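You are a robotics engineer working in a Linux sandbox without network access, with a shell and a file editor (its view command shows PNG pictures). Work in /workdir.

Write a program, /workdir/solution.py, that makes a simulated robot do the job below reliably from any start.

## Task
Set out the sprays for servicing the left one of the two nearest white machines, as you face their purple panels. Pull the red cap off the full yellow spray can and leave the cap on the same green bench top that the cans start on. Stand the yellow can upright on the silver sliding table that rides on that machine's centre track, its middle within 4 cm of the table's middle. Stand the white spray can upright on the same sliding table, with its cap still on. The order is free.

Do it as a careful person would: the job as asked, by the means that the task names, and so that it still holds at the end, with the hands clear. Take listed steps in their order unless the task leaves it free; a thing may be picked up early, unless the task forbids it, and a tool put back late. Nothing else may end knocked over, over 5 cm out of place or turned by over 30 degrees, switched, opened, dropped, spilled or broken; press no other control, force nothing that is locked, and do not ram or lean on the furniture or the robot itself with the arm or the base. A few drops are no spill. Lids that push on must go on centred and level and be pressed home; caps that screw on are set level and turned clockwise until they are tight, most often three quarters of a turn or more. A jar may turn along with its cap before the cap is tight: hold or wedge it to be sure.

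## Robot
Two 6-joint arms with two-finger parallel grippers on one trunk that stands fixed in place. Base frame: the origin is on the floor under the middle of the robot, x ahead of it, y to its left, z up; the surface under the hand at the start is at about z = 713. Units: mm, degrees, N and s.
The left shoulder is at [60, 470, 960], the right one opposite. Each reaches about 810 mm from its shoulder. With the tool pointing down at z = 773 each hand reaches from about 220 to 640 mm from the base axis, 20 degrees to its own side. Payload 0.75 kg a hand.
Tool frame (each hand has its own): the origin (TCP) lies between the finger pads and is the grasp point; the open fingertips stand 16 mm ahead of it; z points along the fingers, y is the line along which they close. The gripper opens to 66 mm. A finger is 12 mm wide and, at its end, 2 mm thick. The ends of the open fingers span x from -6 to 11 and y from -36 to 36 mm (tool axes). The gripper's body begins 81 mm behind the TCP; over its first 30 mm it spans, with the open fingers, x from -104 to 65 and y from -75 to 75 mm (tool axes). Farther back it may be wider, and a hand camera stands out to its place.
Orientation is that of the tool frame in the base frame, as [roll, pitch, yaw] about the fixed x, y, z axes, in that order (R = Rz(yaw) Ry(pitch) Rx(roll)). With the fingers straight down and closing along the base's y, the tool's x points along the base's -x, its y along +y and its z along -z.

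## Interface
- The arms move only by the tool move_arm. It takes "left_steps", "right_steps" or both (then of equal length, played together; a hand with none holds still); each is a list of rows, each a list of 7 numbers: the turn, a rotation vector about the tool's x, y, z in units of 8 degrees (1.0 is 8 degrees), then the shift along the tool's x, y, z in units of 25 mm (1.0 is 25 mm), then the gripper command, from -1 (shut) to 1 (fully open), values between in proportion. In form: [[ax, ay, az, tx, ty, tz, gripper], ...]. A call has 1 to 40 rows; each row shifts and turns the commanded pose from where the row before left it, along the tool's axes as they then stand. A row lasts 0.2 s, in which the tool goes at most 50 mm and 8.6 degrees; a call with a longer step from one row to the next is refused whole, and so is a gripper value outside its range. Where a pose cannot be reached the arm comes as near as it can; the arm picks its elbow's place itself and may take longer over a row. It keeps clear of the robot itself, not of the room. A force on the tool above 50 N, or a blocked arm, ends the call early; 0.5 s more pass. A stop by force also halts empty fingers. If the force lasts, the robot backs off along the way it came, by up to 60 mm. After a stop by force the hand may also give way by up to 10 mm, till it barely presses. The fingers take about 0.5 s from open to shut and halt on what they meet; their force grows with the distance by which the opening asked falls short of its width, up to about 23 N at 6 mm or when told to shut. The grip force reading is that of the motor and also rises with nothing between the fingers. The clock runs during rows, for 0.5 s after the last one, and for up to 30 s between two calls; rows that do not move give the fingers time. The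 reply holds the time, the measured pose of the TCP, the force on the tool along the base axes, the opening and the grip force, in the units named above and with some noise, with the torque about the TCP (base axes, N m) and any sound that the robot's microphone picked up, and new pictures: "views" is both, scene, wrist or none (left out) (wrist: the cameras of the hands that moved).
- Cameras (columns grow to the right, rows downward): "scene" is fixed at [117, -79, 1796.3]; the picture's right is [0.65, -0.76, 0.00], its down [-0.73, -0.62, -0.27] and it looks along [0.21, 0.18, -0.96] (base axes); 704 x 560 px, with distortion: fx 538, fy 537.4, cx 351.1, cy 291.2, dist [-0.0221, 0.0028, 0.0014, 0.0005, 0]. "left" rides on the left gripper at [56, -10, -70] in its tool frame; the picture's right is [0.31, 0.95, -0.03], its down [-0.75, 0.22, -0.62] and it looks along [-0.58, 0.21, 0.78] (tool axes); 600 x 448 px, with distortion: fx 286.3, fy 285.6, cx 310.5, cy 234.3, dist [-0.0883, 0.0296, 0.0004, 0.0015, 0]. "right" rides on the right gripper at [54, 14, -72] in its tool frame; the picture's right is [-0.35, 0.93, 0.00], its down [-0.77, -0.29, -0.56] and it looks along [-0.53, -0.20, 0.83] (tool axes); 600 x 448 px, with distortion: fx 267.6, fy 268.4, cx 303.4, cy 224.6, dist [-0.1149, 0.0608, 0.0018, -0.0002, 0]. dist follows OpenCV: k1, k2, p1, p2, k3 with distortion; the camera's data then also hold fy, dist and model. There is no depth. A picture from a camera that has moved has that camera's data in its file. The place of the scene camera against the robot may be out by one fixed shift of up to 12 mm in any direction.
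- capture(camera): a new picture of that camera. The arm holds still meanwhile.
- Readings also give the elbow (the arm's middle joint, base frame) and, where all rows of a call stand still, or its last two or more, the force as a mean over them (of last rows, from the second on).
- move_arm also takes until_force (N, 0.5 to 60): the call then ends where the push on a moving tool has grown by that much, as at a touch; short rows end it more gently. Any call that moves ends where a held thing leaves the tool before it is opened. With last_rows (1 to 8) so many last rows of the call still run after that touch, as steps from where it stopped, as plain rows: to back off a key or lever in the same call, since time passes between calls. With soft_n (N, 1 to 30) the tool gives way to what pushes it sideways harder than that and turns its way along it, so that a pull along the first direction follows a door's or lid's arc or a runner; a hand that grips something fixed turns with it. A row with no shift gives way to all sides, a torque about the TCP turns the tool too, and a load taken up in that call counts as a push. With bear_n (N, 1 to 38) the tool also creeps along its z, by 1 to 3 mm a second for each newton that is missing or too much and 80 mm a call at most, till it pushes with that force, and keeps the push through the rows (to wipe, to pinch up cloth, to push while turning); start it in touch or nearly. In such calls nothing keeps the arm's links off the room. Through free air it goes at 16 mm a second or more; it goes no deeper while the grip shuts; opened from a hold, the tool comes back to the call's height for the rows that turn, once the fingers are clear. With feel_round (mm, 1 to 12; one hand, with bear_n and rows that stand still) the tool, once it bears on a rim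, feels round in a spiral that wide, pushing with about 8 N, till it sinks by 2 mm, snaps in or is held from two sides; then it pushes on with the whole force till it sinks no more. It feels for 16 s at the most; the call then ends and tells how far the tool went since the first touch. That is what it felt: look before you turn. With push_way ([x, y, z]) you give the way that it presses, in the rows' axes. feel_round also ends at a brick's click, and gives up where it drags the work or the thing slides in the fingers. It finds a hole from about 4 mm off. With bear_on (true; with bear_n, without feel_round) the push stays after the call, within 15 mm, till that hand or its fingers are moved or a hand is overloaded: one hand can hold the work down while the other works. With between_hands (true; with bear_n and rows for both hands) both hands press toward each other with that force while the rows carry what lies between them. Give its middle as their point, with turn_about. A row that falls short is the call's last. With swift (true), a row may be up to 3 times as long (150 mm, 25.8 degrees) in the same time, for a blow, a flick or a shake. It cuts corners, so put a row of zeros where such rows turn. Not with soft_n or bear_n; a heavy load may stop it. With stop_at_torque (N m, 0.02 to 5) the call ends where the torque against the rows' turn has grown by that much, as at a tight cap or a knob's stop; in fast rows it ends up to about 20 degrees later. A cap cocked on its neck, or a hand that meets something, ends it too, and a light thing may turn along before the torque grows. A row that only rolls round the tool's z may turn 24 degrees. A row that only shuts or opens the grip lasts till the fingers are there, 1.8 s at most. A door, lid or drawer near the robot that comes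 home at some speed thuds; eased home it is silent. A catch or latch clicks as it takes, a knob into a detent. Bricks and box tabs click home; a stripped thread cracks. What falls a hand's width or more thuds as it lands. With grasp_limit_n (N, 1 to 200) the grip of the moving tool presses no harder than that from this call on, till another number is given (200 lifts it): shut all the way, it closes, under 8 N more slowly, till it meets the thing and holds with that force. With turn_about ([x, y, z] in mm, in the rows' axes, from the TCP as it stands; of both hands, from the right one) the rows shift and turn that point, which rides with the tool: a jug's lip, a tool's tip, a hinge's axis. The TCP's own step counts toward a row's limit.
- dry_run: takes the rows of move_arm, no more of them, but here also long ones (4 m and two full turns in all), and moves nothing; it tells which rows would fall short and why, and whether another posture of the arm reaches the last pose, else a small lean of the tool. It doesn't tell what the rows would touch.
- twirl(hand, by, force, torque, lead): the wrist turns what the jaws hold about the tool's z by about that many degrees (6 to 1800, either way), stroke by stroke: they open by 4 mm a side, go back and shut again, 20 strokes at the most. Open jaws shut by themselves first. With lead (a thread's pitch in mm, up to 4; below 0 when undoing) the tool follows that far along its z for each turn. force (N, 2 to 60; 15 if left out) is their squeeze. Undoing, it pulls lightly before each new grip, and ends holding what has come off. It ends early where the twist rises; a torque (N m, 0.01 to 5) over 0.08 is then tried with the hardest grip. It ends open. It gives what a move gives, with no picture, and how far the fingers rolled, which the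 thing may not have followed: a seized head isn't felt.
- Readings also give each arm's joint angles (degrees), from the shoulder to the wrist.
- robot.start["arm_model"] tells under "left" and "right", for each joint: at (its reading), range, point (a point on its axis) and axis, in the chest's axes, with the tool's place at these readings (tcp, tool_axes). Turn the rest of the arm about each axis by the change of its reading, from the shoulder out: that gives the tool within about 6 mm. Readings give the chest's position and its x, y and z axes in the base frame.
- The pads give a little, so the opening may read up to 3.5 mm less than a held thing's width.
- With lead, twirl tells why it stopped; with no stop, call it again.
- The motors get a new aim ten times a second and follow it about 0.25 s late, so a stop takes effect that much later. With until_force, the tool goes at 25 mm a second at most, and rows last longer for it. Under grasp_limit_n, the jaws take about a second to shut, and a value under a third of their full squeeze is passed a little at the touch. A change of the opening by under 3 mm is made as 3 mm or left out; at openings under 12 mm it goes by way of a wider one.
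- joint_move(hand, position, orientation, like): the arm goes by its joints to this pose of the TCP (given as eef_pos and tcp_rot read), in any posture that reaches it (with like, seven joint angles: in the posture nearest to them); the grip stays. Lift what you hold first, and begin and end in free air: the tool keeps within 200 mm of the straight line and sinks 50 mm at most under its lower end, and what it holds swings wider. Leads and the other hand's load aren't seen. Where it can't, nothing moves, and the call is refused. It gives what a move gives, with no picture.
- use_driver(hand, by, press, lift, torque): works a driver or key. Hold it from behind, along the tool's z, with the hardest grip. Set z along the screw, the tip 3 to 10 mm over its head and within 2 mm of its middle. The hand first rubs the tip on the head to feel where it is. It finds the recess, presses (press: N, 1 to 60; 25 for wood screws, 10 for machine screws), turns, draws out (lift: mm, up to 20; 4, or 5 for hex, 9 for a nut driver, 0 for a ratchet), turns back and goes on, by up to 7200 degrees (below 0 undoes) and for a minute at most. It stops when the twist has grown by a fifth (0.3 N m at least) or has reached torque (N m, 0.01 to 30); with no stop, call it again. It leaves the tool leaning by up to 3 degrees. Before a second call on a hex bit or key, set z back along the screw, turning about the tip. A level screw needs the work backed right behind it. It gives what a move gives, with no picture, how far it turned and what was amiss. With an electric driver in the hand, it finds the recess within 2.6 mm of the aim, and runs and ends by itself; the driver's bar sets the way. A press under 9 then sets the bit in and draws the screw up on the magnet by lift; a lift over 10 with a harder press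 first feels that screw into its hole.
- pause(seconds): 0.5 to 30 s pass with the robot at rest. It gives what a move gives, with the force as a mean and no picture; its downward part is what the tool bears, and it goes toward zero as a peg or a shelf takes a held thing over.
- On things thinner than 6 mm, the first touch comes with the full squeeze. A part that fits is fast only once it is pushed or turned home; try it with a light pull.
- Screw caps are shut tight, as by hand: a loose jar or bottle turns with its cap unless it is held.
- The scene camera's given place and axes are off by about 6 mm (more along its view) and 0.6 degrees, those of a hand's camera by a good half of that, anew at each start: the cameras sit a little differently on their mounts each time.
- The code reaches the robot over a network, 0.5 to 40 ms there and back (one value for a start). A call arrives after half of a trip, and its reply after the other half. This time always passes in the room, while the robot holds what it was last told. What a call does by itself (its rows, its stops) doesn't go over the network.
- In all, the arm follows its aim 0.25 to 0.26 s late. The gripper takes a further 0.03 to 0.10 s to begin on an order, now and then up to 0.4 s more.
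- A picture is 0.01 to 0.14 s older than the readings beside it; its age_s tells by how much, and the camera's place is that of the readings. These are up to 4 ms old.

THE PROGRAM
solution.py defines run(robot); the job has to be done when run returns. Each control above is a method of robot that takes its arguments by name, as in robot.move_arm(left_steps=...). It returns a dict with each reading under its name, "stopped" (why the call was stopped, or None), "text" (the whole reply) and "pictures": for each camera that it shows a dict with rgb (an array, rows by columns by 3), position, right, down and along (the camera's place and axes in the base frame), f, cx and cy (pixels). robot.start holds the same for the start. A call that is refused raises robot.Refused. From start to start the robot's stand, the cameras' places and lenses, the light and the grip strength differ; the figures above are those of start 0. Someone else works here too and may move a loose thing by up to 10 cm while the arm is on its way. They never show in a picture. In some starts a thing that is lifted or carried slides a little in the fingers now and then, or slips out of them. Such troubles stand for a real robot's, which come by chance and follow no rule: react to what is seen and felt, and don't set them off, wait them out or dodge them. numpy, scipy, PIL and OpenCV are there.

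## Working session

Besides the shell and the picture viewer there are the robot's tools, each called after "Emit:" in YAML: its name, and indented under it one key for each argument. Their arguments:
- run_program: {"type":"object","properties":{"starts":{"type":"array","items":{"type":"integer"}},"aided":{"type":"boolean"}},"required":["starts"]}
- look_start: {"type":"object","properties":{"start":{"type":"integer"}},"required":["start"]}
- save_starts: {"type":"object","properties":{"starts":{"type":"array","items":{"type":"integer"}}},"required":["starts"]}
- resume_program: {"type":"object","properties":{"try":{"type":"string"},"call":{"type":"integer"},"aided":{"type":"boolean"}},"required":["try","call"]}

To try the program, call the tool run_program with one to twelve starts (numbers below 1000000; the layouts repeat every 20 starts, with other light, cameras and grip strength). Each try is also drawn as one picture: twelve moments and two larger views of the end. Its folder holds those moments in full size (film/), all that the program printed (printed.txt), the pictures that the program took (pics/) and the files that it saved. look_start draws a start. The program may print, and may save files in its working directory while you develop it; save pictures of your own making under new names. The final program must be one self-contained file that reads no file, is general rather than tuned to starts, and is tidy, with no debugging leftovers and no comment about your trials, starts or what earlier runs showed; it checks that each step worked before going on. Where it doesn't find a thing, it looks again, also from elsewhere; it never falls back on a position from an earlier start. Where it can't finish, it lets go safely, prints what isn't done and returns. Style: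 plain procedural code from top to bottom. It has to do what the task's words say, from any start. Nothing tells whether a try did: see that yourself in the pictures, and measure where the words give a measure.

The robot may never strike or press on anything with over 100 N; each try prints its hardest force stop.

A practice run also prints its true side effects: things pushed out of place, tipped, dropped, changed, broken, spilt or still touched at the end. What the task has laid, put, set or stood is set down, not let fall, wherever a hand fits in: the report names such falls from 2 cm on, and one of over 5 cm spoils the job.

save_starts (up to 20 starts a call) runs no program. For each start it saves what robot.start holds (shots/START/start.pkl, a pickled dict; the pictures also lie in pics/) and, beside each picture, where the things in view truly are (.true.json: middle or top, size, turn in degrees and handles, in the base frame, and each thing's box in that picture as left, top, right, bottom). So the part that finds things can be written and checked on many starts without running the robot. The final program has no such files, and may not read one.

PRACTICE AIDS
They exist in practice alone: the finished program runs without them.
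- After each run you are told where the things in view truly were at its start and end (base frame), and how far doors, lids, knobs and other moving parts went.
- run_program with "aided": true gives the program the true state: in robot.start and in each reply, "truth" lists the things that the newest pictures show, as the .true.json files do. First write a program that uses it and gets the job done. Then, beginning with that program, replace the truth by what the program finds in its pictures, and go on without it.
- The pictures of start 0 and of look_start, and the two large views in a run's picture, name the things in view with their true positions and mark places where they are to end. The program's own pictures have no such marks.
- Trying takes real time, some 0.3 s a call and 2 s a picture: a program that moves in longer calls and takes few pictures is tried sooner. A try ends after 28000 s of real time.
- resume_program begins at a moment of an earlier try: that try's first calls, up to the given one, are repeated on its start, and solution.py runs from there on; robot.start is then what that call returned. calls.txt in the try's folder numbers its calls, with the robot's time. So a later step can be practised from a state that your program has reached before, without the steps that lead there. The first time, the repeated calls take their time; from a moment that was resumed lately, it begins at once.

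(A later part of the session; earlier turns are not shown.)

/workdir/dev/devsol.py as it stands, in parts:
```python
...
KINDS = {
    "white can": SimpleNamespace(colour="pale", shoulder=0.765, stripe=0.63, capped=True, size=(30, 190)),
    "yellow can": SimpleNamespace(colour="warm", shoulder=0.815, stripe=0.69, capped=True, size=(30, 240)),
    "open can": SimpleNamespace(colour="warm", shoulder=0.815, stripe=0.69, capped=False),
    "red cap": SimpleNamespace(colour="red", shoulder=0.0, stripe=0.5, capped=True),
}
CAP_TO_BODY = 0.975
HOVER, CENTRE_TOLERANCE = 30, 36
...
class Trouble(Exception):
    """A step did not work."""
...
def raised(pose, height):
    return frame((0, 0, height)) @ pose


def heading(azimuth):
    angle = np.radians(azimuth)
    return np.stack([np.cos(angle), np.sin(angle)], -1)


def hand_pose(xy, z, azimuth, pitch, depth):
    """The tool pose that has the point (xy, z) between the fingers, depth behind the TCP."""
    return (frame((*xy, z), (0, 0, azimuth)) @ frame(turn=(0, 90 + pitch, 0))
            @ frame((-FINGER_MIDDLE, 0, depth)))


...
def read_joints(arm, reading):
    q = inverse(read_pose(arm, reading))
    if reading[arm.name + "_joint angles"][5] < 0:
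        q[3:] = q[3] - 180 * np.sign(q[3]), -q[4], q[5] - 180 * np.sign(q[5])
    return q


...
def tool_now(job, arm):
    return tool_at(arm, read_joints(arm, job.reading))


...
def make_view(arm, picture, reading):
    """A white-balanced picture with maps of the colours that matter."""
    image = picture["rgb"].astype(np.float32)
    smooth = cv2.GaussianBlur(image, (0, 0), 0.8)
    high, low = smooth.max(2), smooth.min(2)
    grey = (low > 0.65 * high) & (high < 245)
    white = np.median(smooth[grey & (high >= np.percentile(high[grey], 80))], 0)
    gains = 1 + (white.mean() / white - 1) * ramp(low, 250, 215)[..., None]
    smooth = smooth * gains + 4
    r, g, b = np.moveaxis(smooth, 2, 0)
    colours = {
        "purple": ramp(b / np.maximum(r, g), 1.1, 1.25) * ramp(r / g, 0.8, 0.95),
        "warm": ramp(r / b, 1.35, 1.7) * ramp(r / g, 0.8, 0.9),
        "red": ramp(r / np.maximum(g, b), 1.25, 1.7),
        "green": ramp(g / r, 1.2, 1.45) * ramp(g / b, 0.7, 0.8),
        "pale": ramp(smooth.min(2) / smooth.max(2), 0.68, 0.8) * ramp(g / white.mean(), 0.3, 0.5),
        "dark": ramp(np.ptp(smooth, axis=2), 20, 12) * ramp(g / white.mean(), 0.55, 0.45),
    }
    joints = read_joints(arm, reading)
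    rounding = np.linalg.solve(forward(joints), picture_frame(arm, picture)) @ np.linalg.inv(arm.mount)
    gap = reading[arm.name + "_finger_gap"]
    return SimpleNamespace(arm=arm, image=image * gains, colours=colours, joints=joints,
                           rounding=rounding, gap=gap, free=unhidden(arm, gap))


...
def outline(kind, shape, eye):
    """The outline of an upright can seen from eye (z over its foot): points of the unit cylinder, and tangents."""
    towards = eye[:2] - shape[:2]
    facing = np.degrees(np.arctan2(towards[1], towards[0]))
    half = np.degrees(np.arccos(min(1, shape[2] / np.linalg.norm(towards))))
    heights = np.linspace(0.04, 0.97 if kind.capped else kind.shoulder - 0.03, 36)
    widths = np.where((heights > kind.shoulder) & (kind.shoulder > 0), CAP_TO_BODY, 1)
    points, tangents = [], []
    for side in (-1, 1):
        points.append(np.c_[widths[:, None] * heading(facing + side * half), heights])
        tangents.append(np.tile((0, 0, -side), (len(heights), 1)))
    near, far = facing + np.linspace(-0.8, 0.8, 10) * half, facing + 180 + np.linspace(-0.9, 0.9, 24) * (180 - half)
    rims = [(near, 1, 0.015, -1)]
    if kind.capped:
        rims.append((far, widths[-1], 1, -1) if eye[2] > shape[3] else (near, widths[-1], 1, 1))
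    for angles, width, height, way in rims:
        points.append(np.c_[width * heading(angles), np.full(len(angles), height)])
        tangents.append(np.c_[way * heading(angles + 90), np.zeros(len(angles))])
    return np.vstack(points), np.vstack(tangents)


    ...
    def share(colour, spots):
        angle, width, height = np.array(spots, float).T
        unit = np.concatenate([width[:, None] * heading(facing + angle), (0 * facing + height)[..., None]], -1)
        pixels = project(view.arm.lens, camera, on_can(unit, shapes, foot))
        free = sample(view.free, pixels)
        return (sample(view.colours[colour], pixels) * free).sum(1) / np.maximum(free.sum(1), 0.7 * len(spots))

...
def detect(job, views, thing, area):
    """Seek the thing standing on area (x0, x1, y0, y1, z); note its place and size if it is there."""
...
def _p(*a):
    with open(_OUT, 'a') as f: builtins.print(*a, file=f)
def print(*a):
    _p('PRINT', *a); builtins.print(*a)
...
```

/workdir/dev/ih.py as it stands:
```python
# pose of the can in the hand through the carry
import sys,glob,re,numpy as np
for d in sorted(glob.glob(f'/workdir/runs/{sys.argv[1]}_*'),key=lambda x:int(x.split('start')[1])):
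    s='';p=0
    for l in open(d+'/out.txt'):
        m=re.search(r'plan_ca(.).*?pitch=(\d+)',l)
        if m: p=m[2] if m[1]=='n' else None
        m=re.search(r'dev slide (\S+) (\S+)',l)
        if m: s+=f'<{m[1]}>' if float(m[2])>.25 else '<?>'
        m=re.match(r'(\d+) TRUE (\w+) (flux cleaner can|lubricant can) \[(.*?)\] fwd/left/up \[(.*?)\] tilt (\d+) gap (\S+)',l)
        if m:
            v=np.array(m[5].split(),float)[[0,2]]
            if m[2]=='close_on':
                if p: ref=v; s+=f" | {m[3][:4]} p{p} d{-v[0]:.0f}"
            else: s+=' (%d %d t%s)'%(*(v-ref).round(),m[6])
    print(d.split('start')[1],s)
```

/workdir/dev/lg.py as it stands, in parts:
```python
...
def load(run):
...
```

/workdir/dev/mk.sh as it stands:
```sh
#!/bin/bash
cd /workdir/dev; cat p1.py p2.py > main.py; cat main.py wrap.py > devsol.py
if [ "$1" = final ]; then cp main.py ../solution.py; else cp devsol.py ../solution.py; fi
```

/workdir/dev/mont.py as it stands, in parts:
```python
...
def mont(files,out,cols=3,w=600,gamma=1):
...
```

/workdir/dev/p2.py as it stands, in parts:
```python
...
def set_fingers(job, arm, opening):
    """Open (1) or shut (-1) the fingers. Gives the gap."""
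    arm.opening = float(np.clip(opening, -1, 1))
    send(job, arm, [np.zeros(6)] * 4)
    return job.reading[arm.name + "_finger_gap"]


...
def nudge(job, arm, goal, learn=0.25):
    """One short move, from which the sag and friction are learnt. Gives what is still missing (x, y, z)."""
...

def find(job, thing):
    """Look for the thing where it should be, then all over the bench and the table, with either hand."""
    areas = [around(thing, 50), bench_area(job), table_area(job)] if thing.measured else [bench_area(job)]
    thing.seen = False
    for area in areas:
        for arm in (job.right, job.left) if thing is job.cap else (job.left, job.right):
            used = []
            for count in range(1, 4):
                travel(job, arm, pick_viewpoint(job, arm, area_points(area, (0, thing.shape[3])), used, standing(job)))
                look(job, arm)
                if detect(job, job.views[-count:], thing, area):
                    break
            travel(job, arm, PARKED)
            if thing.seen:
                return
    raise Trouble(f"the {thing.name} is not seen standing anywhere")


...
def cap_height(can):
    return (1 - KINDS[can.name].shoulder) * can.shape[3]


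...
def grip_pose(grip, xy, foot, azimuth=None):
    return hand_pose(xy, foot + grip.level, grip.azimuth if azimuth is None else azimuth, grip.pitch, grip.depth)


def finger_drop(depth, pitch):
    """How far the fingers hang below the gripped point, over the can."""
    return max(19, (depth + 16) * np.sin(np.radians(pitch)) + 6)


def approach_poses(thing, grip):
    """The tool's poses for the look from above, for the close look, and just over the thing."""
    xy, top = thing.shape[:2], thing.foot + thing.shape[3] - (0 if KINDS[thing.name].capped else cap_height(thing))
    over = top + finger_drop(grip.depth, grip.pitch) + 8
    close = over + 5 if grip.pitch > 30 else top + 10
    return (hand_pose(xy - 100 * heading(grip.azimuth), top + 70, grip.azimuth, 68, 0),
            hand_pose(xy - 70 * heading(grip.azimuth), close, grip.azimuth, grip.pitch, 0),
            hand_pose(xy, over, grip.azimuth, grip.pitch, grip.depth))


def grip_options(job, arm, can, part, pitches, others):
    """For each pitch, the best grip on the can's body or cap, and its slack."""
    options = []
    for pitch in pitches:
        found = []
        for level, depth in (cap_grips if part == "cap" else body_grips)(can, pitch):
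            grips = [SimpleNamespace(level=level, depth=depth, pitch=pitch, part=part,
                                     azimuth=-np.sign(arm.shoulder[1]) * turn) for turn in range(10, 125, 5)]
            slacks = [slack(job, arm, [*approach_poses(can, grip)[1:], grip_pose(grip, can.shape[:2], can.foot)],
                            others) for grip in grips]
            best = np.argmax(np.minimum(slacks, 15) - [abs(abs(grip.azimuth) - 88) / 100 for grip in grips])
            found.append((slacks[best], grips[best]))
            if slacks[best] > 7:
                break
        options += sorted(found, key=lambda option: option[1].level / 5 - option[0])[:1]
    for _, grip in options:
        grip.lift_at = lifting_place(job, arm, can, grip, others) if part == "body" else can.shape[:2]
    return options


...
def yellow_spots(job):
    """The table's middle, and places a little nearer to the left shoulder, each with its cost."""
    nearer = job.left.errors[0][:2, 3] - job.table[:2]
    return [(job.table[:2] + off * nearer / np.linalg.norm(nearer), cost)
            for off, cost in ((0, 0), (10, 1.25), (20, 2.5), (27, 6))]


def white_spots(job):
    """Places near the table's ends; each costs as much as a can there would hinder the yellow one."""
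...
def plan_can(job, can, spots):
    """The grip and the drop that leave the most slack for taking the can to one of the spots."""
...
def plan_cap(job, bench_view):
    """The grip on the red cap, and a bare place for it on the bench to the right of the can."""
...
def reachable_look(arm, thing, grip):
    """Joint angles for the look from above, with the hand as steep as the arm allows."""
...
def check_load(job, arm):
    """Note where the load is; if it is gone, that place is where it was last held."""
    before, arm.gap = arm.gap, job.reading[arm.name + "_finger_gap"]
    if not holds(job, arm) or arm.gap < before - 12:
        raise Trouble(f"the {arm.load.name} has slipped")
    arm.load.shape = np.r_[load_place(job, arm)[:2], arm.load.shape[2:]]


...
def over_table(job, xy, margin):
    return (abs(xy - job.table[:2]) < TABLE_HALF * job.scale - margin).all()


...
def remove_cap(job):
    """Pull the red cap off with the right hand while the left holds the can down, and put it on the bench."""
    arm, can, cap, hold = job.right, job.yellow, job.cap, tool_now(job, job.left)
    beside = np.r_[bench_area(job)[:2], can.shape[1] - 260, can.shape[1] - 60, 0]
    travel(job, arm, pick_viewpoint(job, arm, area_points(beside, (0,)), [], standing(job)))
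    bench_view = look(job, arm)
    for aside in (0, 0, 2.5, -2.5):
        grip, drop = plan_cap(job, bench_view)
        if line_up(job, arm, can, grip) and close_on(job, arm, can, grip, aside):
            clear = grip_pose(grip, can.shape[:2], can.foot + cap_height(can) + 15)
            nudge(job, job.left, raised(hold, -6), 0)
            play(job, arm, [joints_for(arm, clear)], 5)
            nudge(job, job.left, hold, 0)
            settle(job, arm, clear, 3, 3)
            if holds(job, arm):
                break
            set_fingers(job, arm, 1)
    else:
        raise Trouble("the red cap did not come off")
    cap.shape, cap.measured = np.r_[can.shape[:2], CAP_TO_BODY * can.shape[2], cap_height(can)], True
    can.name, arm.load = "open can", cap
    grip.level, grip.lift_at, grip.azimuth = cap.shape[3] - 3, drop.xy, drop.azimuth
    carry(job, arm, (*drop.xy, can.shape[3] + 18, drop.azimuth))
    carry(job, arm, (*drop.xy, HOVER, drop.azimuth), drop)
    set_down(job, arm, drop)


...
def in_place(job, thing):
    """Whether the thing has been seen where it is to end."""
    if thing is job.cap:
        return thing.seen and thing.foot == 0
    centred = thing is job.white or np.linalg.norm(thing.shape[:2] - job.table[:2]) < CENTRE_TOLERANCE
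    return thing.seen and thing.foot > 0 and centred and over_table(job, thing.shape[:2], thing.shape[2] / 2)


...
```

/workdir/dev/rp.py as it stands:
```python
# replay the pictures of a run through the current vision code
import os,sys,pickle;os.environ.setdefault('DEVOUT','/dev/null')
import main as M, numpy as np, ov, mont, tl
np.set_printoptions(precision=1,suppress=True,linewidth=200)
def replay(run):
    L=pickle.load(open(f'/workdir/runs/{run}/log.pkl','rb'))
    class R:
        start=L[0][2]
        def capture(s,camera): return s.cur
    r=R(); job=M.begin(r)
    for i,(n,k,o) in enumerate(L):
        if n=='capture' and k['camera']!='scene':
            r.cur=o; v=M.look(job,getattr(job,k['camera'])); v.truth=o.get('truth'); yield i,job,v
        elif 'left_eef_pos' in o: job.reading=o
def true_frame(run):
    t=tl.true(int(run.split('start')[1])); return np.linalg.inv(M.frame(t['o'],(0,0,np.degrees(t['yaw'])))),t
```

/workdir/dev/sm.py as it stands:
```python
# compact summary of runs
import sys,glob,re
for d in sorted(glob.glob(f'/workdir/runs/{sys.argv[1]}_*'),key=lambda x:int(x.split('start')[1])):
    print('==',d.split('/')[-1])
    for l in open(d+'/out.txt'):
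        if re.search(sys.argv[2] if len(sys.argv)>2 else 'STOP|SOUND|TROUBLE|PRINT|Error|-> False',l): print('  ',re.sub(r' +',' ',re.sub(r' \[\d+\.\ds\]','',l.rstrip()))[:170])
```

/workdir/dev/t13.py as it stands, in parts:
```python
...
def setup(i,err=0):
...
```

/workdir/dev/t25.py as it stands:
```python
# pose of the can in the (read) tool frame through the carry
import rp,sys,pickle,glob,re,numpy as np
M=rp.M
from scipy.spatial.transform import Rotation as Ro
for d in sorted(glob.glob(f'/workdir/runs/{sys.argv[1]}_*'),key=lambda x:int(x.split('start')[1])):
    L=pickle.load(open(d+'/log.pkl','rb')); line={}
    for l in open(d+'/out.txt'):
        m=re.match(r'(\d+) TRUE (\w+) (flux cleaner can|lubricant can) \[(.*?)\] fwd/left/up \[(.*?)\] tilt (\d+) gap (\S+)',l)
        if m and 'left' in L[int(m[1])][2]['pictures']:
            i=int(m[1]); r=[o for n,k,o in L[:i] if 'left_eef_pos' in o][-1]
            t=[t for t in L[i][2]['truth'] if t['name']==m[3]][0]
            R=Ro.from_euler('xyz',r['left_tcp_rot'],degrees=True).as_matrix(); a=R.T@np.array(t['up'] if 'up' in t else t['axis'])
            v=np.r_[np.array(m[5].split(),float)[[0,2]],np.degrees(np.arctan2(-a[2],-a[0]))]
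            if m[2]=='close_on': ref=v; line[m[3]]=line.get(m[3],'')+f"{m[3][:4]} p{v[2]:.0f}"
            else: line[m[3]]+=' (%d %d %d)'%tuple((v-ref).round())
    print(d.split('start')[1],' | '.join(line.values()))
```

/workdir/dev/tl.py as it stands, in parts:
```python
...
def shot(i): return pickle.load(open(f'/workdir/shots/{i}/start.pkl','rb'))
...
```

Emit:
run_program:
  starts: [56,53,44,58]
  aided: true

```text
start 56: the program ran to its end; ended at 329 s after 209 calls; force stops 0; side effects: none; picture: runs/018_start56/film.png
truly, at the start (base frame, mm): lubricant can middle [295.0, -169.0, 906.0], turned -87.0 degrees; first finished robot table middle [614.0, 31.0, 990.0], slid to 0.0 (shut 0.0, open 306.0); flux cleaner can middle [316.0, 13.0, 881.0], turned -167.0 degrees; can cap middle [295.0, -169.0, 1011.0], turned -87.0 degrees; first finished robot emergency stop middle [433.0, 250.0, 937.0], slid to 0.0 (shut 0.0, open 8.0); first finished robot start button middle [409.0, 250.0, 875.0], slid to -0.0 (shut 0.0, open 4.0); second finished robot emergency stop middle [398.0, -764.0, 937.0], slid to 0.0 (shut 0.0, open 8.0); second finished robot start button middle [374.0, -764.0, 875.0], slid to -0.0 (shut 0.0, open 4.0); iron heater unit middle [608.0, -393.0, 872.0], turned 4.0 degrees
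truly, at the end (base frame, mm): lubricant can middle [595.0, 48.0, 1118.0], turned -23.0 degrees; first finished robot table middle [614.0, 31.0, 990.0], slid to 0.0 (shut 0.0, open 306.0); flux cleaner can middle [617.0, 170.0, 1092.0], turned -144.0 degrees; first finished robot emergency stop middle [433.0, 250.0, 937.0], slid to 0.0 (shut 0.0, open 8.0); second finished robot emergency stop middle [398.0, -764.0, 937.0], slid to 0.0 (shut 0.0, open 8.0); first finished robot start button middle [409.0, 250.0, 875.0], slid to -0.0 (shut 0.0, open 4.0); can cap middle [310.0, -301.0, 811.0], turned -86.0 degrees; can cap middle [617.0, 170.0, 1171.0], turned -144.0 degrees
truly, parts that move: first finished robot table slides from 0 (shut) to 306 (open) mm: 0 at the start, 0 to 0 on the way, 0 at the end; first finished robot emergency stop slides from 0 (shut) to 8 (open) mm: 0 at the start, 0 to 0 on the way, 0 at the end; first finished robot start button slides from 0 (shut) to 4 (open) mm: -0 at the start, -0 to -0 on the way, -0 at the end; second finished robot emergency stop slides from 0 (shut) to 8 (open) mm: 0 at the start, 0 to 0 on the way, 0 at the end; second finished robot start button slides from 0 (shut) to 4 (open) mm: -0 at the start, -0 to -0 on the way, -0 at the end; first finished robot tool slide slides from 0 (shut) to 74 (open) mm: 0 at the start, 0 to 0 on the way, 0 at the end
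Done: both cans stand on the table, the cap on the bench.

start 53: the program ran to its end; ended at 323 s after 219 calls; force stops 0; side effects: none; picture: runs/018_start53/film.png
truly, at the start (base frame, mm): lubricant can middle [339.0, -26.0, 941.0], turned -80.0 degrees; first finished robot table middle [653.0, 187.0, 1026.0], slid to 0.0 (shut 0.0, open 313.0); flux cleaner can middle [351.0, 146.0, 915.0], turned -176.0 degrees; first finished robot emergency stop middle [455.0, 400.0, 972.0], slid to 0.0 (shut 0.0, open 9.0); first finished robot start button middle [430.0, 399.0, 908.0], slid to -0.0 (shut 0.0, open 4.0); second finished robot emergency stop middle [481.0, -637.0, 972.0], slid to 0.0 (shut 0.0, open 9.0); second finished robot start button middle [456.0, -638.0, 908.0], slid to -0.0 (shut 0.0, open 4.0); can cap middle [351.0, 146.0, 996.0], turned -176.0 degrees
truly, at the end (base frame, mm): lubricant can middle [652.0, 193.0, 1157.0], turned -11.0 degrees; first finished robot table middle [653.0, 187.0, 1026.0], slid to 0.0 (shut 0.0, open 313.0); flux cleaner can middle [626.0, 333.0, 1131.0], turned -141.0 degrees; first finished robot emergency stop middle [455.0, 400.0, 972.0], slid to 0.0 (shut 0.0, open 9.0); first finished robot start button middle [430.0, 399.0, 908.0], slid to -0.0 (shut 0.0, open 4.0); second finished robot emergency stop middle [481.0, -637.0, 972.0], slid to 0.0 (shut 0.0, open 9.0); can cap middle [626.0, 333.0, 1212.0], turned -141.0 degrees; second finished robot start button middle [456.0, -638.0, 908.0], slid to -0.0 (shut 0.0, open 4.0)
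truly, parts that move: first finished robot table slides from 0 (shut) to 313 (open) mm: 0 at the start, 0 to 0 on the way, 0 at the end; first finished robot emergency stop slides from 0 (shut) to 9 (open) mm: 0 at the start, 0 to 0 on the way, 0 at the end; first finished robot start button slides from 0 (shut) to 4 (open) mm: -0 at the start, -0 to -0 on the way, -0 at the end; second finished robot emergency stop slides from 0 (shut) to 9 (open) mm: 0 at the start, 0 to 0 on the way, 0 at the end; second finished robot start button slides from 0 (shut) to 4 (open) mm: -0 at the start, -0 to -0 on the way, -0 at the end; first finished robot tool slide slides from 0 (shut) to 76 (open) mm: 0 at the start, 0 to 0 on the way, 0 at the end
Done: both cans stand on the table, the cap on the bench.

start 44: the program ran to its end; ended at 325 s after 216 calls; force stops 0; side effects: none; picture: runs/018_start44/film.png
truly, at the start (base frame, mm): lubricant can middle [313.0, -121.0, 927.0], turned -62.0 degrees; first finished robot table middle [614.0, 94.0, 1003.0], slid to 0.0 (shut 0.0, open 307.0); flux cleaner can middle [314.0, 79.0, 900.0], turned -169.0 degrees; first finished robot emergency stop middle [426.0, 308.0, 949.0], slid to 0.0 (shut 0.0, open 8.0); first finished robot start button middle [402.0, 307.0, 888.0], slid to -0.0 (shut 0.0, open 4.0); second finished robot emergency stop middle [422.0, -709.0, 949.0], slid to 0.0 (shut 0.0, open 8.0); can cap middle [313.0, -121.0, 1040.0], turned -62.0 degrees; second finished robot start button middle [398.0, -709.0, 888.0], slid to -0.0 (shut 0.0, open 4.0); can cap middle [314.0, 79.0, 985.0], turned -169.0 degrees
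truly, at the end (base frame, mm): lubricant can middle [604.0, 104.0, 1139.0], turned -22.0 degrees; first finished robot table middle [614.0, 94.0, 1003.0], slid to 0.0 (shut 0.0, open 307.0); flux cleaner can middle [661.0, 238.0, 1112.0], turned -121.0 degrees; first finished robot emergency stop middle [426.0, 308.0, 949.0], slid to 0.0 (shut 0.0, open 8.0); first finished robot start button middle [402.0, 307.0, 888.0], slid to -0.0 (shut 0.0, open 4.0); second finished robot emergency stop middle [422.0, -709.0, 949.0], slid to 0.0 (shut 0.0, open 8.0); second finished robot start button middle [398.0, -709.0, 888.0], slid to -0.0 (shut 0.0, open 4.0); can cap middle [661.0, 238.0, 1196.0], turned -121.0 degrees
truly, parts that move: first finished robot table slides from 0 (shut) to 307 (open) mm: 0 at the start, 0 to 0 on the way, 0 at the end; first finished robot emergency stop slides from 0 (shut) to 8 (open) mm: 0 at the start, 0 to 0 on the way, 0 at the end; first finished robot start button slides from 0 (shut) to 4 (open) mm: -0 at the start, -0 to -0 on the way, -0 at the end; second finished robot emergency stop slides from 0 (shut) to 8 (open) mm: 0 at the start, 0 to 0 on the way, 0 at the end; second finished robot start button slides from 0 (shut) to 4 (open) mm: -0 at the start, -0 to -0 on the way, -0 at the end; first finished robot tool slide slides from 0 (shut) to 74 (open) mm: 0 at the start, 0 to 0 on the way, 0 at the end
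Done: both cans stand on the table, the cap on the bench.

start 58: the program ran to its end; ended at 336 s after 242 calls; force stops 0; side effects: none; picture: runs/018_start58/film.png
truly, at the start (base frame, mm): lubricant can middle [298.0, -133.0, 936.0], turned -68.0 degrees; first finished robot table middle [612.0, 59.0, 1015.0], slid to 0.0 (shut 0.0, open 313.0); flux cleaner can middle [315.0, 51.0, 908.0], turned -176.0 degrees; first finished robot emergency stop middle [427.0, 282.0, 961.0], slid to 0.0 (shut 0.0, open 9.0); first finished robot start button middle [402.0, 282.0, 898.0], slid to -0.0 (shut 0.0, open 4.0); can cap middle [298.0, -133.0, 1048.0], turned -68.0 degrees; second finished robot emergency stop middle [395.0, -753.0, 961.0], slid to 0.0 (shut 0.0, open 9.0); second finished robot start button middle [370.0, -752.0, 898.0], slid to -0.0 (shut 0.0, open 4.0); waste glue jar middle [636.0, 472.0, 890.0], turned -95.0 degrees; can cap middle [315.0, 51.0, 993.0], turned -176.0 degrees
truly, at the end (base frame, mm): lubricant can middle [602.0, 65.0, 1151.0], turned 2.0 degrees; first finished robot table middle [612.0, 59.0, 1015.0], slid to 0.0 (shut 0.0, open 313.0); flux cleaner can middle [630.0, 198.0, 1124.0], turned -147.0 degrees; first finished robot emergency stop middle [427.0, 282.0, 961.0], slid to 0.0 (shut 0.0, open 9.0); first finished robot start button middle [402.0, 282.0, 898.0], slid to -0.0 (shut 0.0, open 4.0); second finished robot emergency stop middle [395.0, -753.0, 961.0], slid to 0.0 (shut 0.0, open 9.0); can cap middle [630.0, 198.0, 1208.0], turned -147.0 degrees; can cap middle [309.0, -263.0, 834.0], turned -69.0 degrees; second finished robot start button middle [370.0, -752.0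, 898.0], slid to -0.0 (shut 0.0, open 4.0)
truly, parts that move: first finished robot table slides from 0 (shut) to 313 (open) mm: 0 at the start, 0 to 0 on the way, 0 at the end; first finished robot emergency stop slides from 0 (shut) to 9 (open) mm: 0 at the start, 0 to 0 on the way, 0 at the end; first finished robot start button slides from 0 (shut) to 4 (open) mm: -0 at the start, -0 to -0 on the way, -0 at the end; second finished robot emergency stop slides from 0 (shut) to 9 (open) mm: 0 at the start, 0 to 0 on the way, 0 at the end; second finished robot start button slides from 0 (shut) to 4 (open) mm: -0 at the start, -0 to -0 on the way, -0 at the end; first finished robot tool slide slides from 0 (shut) to 75 (open) mm: 0 at the start, 0 to 0 on the way, 0 at the end
Done: both cans stand on the table, the cap on the bench.
```

```bash
cd /workdir/dev && python ih.py 018; python t25.py 018; python sm.py 018 'STOP|SOUND|TROUBLE|Error|-> False|dev lean|dev slide'; cat > t27.py <<'E'
import pickle,re,sys,mont,numpy as np
ims=[]
for run in sys.argv[1:]:
    L=pickle.load(open(f'/workdir/runs/{run}/log.pkl','rb'))
    ii=[int(l.split()[0]) for l in open(f'/workdir/runs/{run}/out.txt') if 'dev slide' in l or 'dev lean' in l]
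    for i in ii[-5:]: ims.append(L[i][2]['pictures']['right']['rgb'][...,::-1].copy())
mont.mont(ims,'/workdir/v/a.png',5,380)
E
python t27.py 018_start56 018_start53 018_start44 018_start58
```

```text
44  | flux p18 d24 (0 -27 t0)<24> (-1 -28 t1)<1> (-2 -28 t1)<0> (4 -28 t2) | lubr p8 d16 (0 0 t1)<1> (-1 1 t1)<-3> (4 -1 t3) (3 -1 t3)
53  | flux p13 d20 (0 1 t0)<-1> (0 1 t1)<-3> (-2 -4 t5) | lubr p13 d21 (5 -23 t0)<27> (6 -22 t0)<0> (5 -22 t0)<-6> (2 -33 t8) (2 -33 t8)
56  | flux p8 d26 (-1 0 t2)<-5> (-1 -2 t2)<-6> (0 -4 t3) | lubr p8 d27 (-4 -2 t2)<-1> (-5 -2 t3)<-2> (-5 -5 t5) (-4 -5 t5)
58  | flux p8 d28 (0 -29 t1)<28> (-1 -29 t1)<0> (-1 -33 t1)<0> (0 -34 t4) | lubr p13 d27 (3 -1 t7)<-6> (3 0 t6)<-4> (1 -4 t6) (1 -5 t6)
== 018_start44
   55 dev slide 24 0.87
   58 dev slide 1 0.88
   61 dev slide 0 0.90
   SOUND 137 pop
   167 dev slide 1 0.85
   170 dev slide -3 0.91
   173 dev lean [ 0. -1. -6.] 0.92
== 018_start53
   57 dev slide -1 0.83
   60 dev slide -3 0.93
   SOUND 136 pop
   166 dev slide 27 0.68
   169 dev slide 0 0.67
   172 dev slide -6 0.31
   175 dev lean [0. 5. 9.] 0.86
== 018_start56
   55 dev slide -5 0.70
   58 dev slide -6 0.92
   SOUND 134 pop
   164 dev slide -1 0.83
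   167 dev slide -2 0.93
   170 dev lean [0. 2. 6.] 0.72
== 018_start58
   63 dev slide 28 0.26
   66 dev slide 0 0.28
   69 dev slide 0 0.33
   SOUND 162 pop
   192 dev slide -6 0.70
   195 dev slide -4 0.91
   198 dev lean [0. 4. 2.] 0.78Traceback (most recent call last):
  File "/workdir/dev/t25.py", line 12, in <module>
    R=Ro.from_euler('xyz',r['left_tcp_rot'],degrees=True).as_matrix(); a=R.T@np.array(t['up'] if 'up' in t else t['axis'])
                                                                                                                ~^^^^^^^^
KeyError: 'axis'
```

View /workdir/v/a.png

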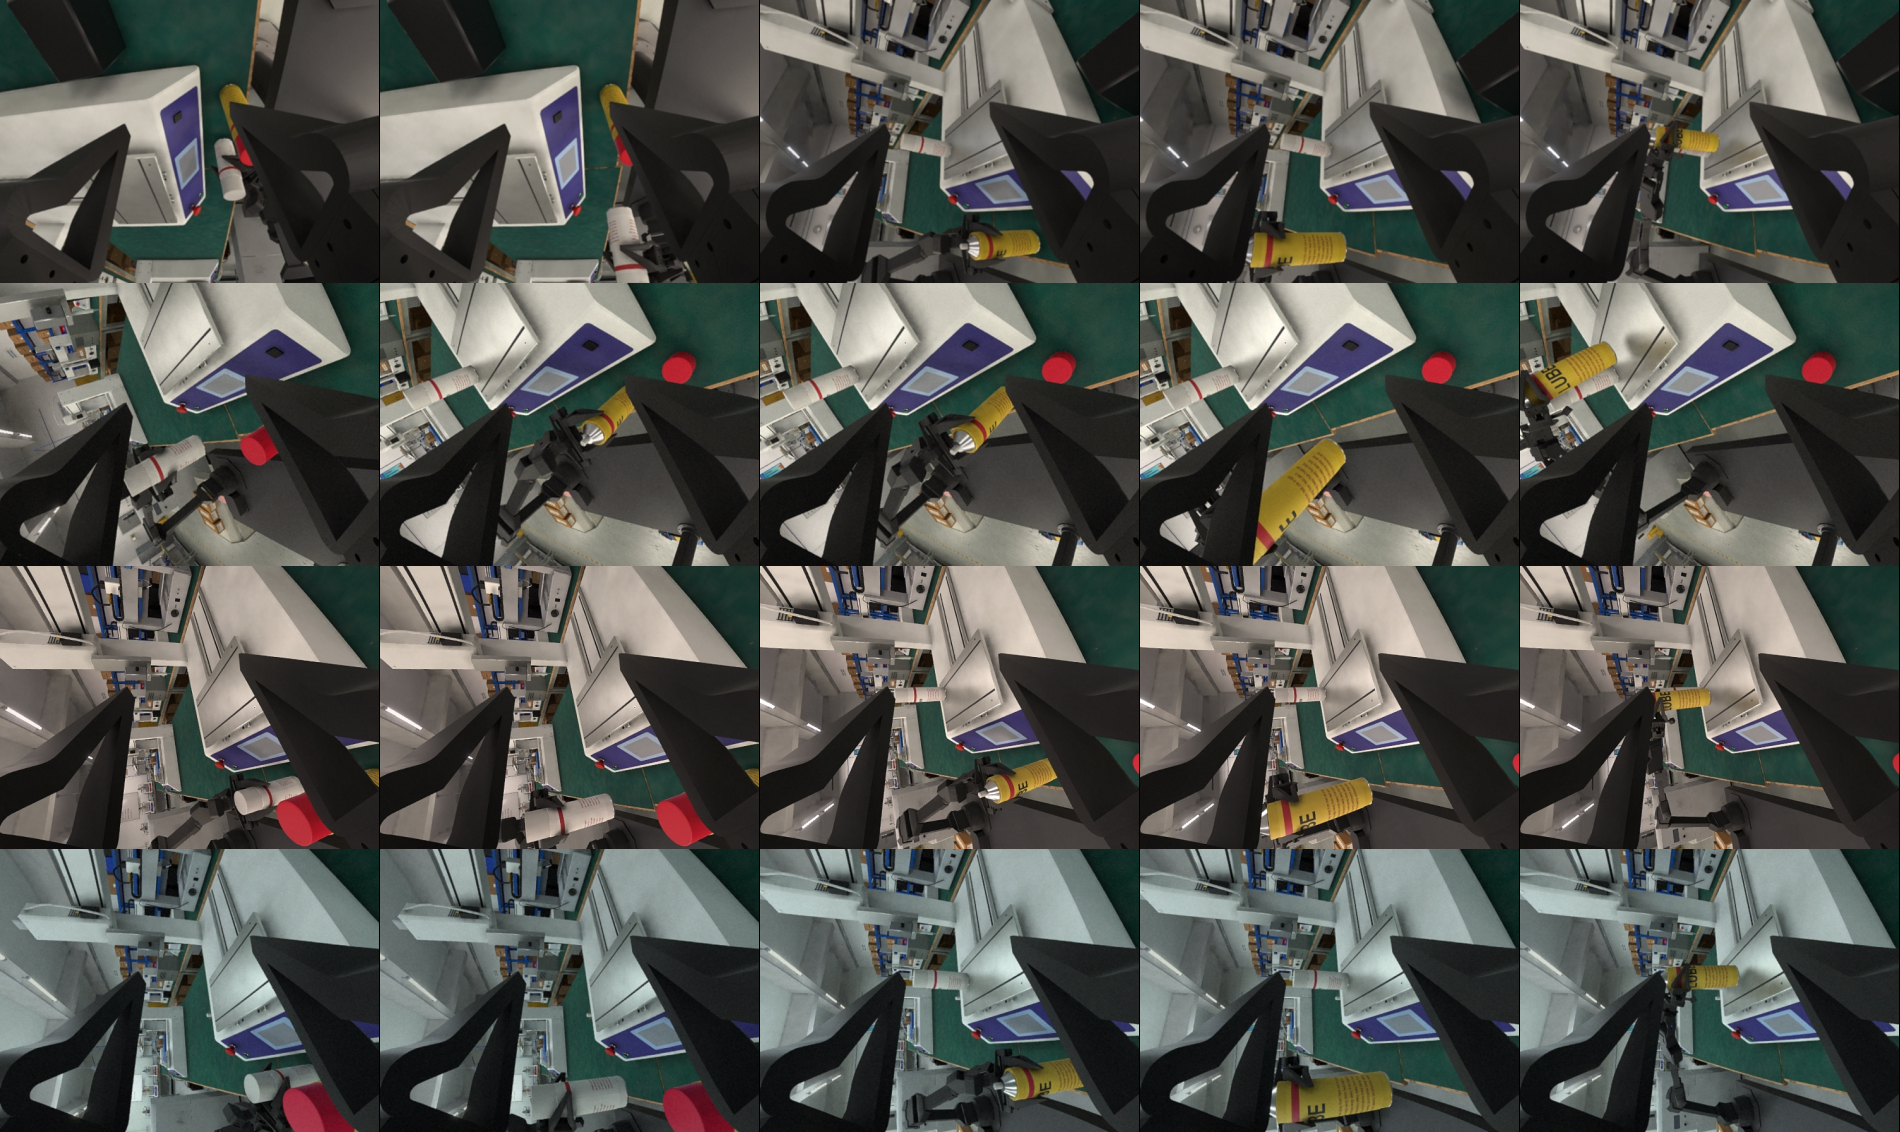

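```bash
cd /workdir/dev && cat > t29.py <<'E'
from t13 import *
for i in map(int,sys.argv[1:]):
    out=f"{i:2d}"
    for who,dy in (('yellow',-30),('yellow',-60),('yellow',-100),('yellow',100),('white',100),('white',-100)):
        job=setup(i); getattr(job,who).shape[1]+=dy; r=''
        try:
            g,d=M.plan_can(job,job.white,M.white_spots(job)); r+='W'
            if who=='yellow':
                job.white.shape[:2]=d.xy; job.white.foot=d.foot
                g,d=M.plan_can(job,job.yellow,M.yellow_spots(job)); r+='Y'
                M.reachable_look(job.left,job.yellow,g); r+='l'
                g,d=M.plan_cap(job,None); r+='C'
                M.reachable_look(job.right,job.yellow,g); r+='l'
        except M.Trouble as e: r+='!'
        out+=f" {who[0]}{dy}:{r:6s}"
    print(out,flush=True)
E
seq 0 19 | xargs -P2 -n10 python t29.py | sort -n; cat mv.py
```

```text
 0 y-30:WYlCl  y-60:WYlCl  y-100:WYlCl  y100:!      w100:W      w-100:!     
 1 y-30:WYlCl  y-60:WYlCl  y-100:WYlCl  y100:WYlCl  w100:W      w-100:W     
 2 y-30:WYlCl  y-60:WYlCl  y-100:WYlCl  y100:WYlCl  w100:W      w-100:W     
 3 y-30:WYlCl  y-60:WYlCl  y-100:WYlCl  y100:WYlCl  w100:W      w-100:W     
 4 y-30:WYlCl  y-60:WYlCl  y-100:WYlCl  y100:WYlCl  w100:W      w-100:W     
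 5 y-30:WYlCl  y-60:WYlCl  y-100:WYlCl  y100:WYlCl  w100:W      w-100:W     
 6 y-30:WYlCl  y-60:WYlCl  y-100:WYlCl  y100:WYl!   w100:W      w-100:W     
 7 y-30:WYlCl  y-60:WYlCl  y-100:WYlCl  y100:WYlCl  w100:W      w-100:W     
 8 y-30:WYlCl  y-60:WYlCl  y-100:WYlCl  y100:WYlCl  w100:W      w-100:W     
 9 y-30:WYlCl  y-60:WYlCl  y-100:WYlCl  y100:WYlCl  w100:!      w-100:W     
10 y-30:WYlCl  y-60:W!     y-100:W!     y100:WYlCl  w100:W      w-100:W     
11 y-30:WYlCl  y-60:WYlCl  y-100:WYlCl  y100:WYlCl  w100:W      w-100:W     
12 y-30:WYlCl  y-60:WYlCl  y-100:WYlCl  y100:WYlCl  w100:W      w-100:W     
13 y-30:WYlCl  y-60:WYlCl  y-100:WYlCl  y100:WYlCl  w100:W      w-100:W     
14 y-30:WYlCl  y-60:WYlCl  y-100:WYlCl  y100:WYlCl  w100:W      w-100:W     
15 y-30:WYlCl  y-60:WYlCl  y-100:WYlCl  y100:WYlCl  w100:W      w-100:W     
16 y-30:WYlCl  y-60:WYlCl  y-100:W!     y100:WYlCl  w100:W      w-100:W     
17 y-30:WYlCl  y-60:WYlCl  y-100:WYlCl  y100:WYlCl  w100:W      w-100:W     
18 y-30:WYlCl  y-60:WYlCl  y-100:WYlCl  y100:WYlCl  w100:W      w-100:W     
19 y-30:WYlCl  y-60:WYlCl  y-100:WYlCl  y100:WYlCl  w100:W      w-100:W     
# things that moved while no hand held anything
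import pickle,numpy as np,glob,sys
for d in sorted(glob.glob(f'/workdir/runs/{sys.argv[1]}_*')):
    try: L=pickle.load(open(d+'/log.pkl','rb'))
    except Exception: continue
    last={}; held=-9
    for i,(n,k,o) in enumerate(L):
        if o.get('left_finger_gap',66)<64 or o.get('right_finger_gap',66)<64: held=i
        for t in o.get('truth',[]):
            if t['name'] not in('lubricant can','flux cleaner can'): continue
            c=np.array(t['centre'],float)
            if t['name'] in last and np.linalg.norm(c-last[t['name']][1])>4 and (held<last[t['name']][0] or (abs(c-last[t['name']][1])[2]<2 and held<i-1)): print(d[-11:],t['name'],last[t['name']][0],i,c-last[t['name']][1],t['tilt'])
            last[t['name']]=i,c
```

```bash
cd /workdir/dev && python - <<'E'
s=open('p2.py').read()
def between(a,b): return s[s.index(a):s.index(b)]
def rep(old,new):
    global s
    assert s.count(old)==1,(s.count(old),old)
    s=s.replace(old,new)
rep('''def find(job, thing):''','''def recognise(job, views, thing, area):
    """Detect the thing; once the red cap has been pulled at, also tell whether it is on the yellow can."""
    for name in ("yellow can", "open can") if thing is job.yellow and job.cap.measured else (thing.name,):
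        thing.name = name
        if detect(job, views, thing, area):
            return True
    return False


def find(job, thing):''')
rep("if detect(job, job.views[-count:], thing, area):","if recognise(job, job.views[-count:], thing, area):")
rep(between('def approach_poses','def grip_options'),'''def approach_poses(thing, grip):
    """The tool's poses for the look from above, for the close look, and just over the thing's widest part."""
    xy, top = thing.shape[:2], thing.foot + thing.shape[3]
    rim = top if KINDS[thing.name].capped else top - cap_height(thing)
    over = rim + finger_drop(grip.depth, grip.pitch) + 8
    close = over + 5 if grip.pitch > 30 else rim + 10
    return (hand_pose(xy - 100 * heading(grip.azimuth), top + 70, grip.azimuth, 68, 0),
            hand_pose(xy - 70 * heading(grip.azimuth), close, grip.azimuth, grip.pitch, 0),
            hand_pose(xy, over, grip.azimuth, grip.pitch, grip.depth))


''')
rep('''    cap.shape, cap.measured = np.r_[can.shape[:2], CAP_TO_BODY * can.shape[2], cap_height(can)], True
    can.name, arm.load''','''    can.name, arm.load''')
rep('''            clear = grip_pose(grip, can.shape[:2], can.foot + cap_height(can) + 15)
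''','''            cap.shape, cap.measured = np.r_[can.shape[:2], CAP_TO_BODY * can.shape[2], cap_height(can)], True
            clear = grip_pose(grip, can.shape[:2], can.foot + cap_height(can) + 15)
''')
rep('''    centred = thing is job.white or np.linalg.norm(thing.shape[:2] - job.table[:2]) < CENTRE_TOLERANCE
    return thing.seen and thing.foot > 0 and centred and over_table(job, thing.shape[:2], thing.shape[2] / 2)
''','''    if thing is job.white:
        return thing.seen and thing.foot > 0 and over_table(job, thing.shape[:2], thing.shape[2] / 2)
    centred = np.linalg.norm(thing.shape[:2] - job.table[:2]) < CENTRE_TOLERANCE
    return thing.seen and thing.foot > 0 and centred and not KINDS[thing.name].capped
''')
open('p2.py','w').write(s)
s=open('p1.py').read()
rep('''    if kind.capped:
        red_top = share("red", [(angle, 0.6, 1) for angle in range(0, 360, 90)])
        score -= red_top if kind.colour == "pale" else 1 - red_top
    return score
''','''    crown = [(angle, 0.6, 1) for angle in range(0, 360, 90)]
    if kind.colour == "pale":
        return score - share("red", crown)
    return score + share("red" if kind.capped else "not red", crown) - 1
''')
rep('''    joints = read_joints(arm, reading)
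    rounding''','''    colours["not red"] = 1 - colours["red"]
    joints = read_joints(arm, reading)
    rounding''')
open('p1.py','w').write(s)
E
./mk.sh
cat > force.py <<'E'
# ======== forced troubles
def _once(name, nth, cond, before=None, after=None):
    f = globals()[name]; n = [0]
    def g(*a, **k):
        hit = False
        if cond(*a): n[0] += 1; hit = n[0] == nth
        if hit: _p(len(_LOG) - 1, 'FORCE', name)
        if hit and before: before(*a)
        o = f(*a, **k)
        if hit and after: o = after(*a)
        return o
    globals()[name] = g
def _drop(job, arm, *a):
    set_fingers(job, arm, 1); T = tool_now(job, arm)
    for h in range(10, 110, 10): nudge(job, arm, raised(T, h))
    set_fingers(job, arm, -1); check_load(job, arm)
def _short_drop(job, drop): drop.xy = job.table[:2] - 52 * heading(drop.azimuth)
def _loose(job, arm, *a):
    set_fingers(job, arm, 1); set_fingers(job, arm, -1)
def _scenario(k):
    if k == 'A':
        _once('measure_slide', 1, lambda job, v: job.left.load is job.yellow, before=lambda *a: (_ for _ in ()).throw(Trouble('forced')))
        _once('carry', 1, lambda job, arm, *a: arm.load is job.white, after=_drop)
    if k == 'B':
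        _once('move_to_table', 1, lambda job, d: job.left.load is job.yellow, before=_short_drop)
        _once('measure_slide', 2, lambda job, v: job.left.load is job.white, before=lambda *a: (_ for _ in ()).throw(Trouble('forced')))
    if k == 'D':
        _once('holds', 1, lambda job, arm: arm is job.right, before=_loose)
_run2 = run
def run(robot):
    k = _SC.get(tuple(robot.start['left_eef_pos'])[:2]) or min(_SC.items(), key=lambda e: np.linalg.norm(np.subtract(e[0], robot.start['left_eef_pos'][:2])))[1]
    builtins.print('scenario', k); _scenario(k); _run2(robot)
E
cat > mkf.py <<'E'
import sys,tl
sc={tuple(tl.shot(int(a[1:]))['left_eef_pos'][:2]):a[0] for a in sys.argv[1:]}
open('../solution.py','w').write(open('devsol.py').read()+f'\n_SC={sc}\n'+open('force.py').read()); print(sc)
E
python mkf.py A36 A20 B21 B37 D23 D39
```

```text
{(299.8, 470.4): 'A', (270.7, 106.3): 'A', (300.4, 470.4): 'B', (278.4, 84.1): 'B', (299.9, 470.5): 'D', (264.3, 121.0): 'D'}
```

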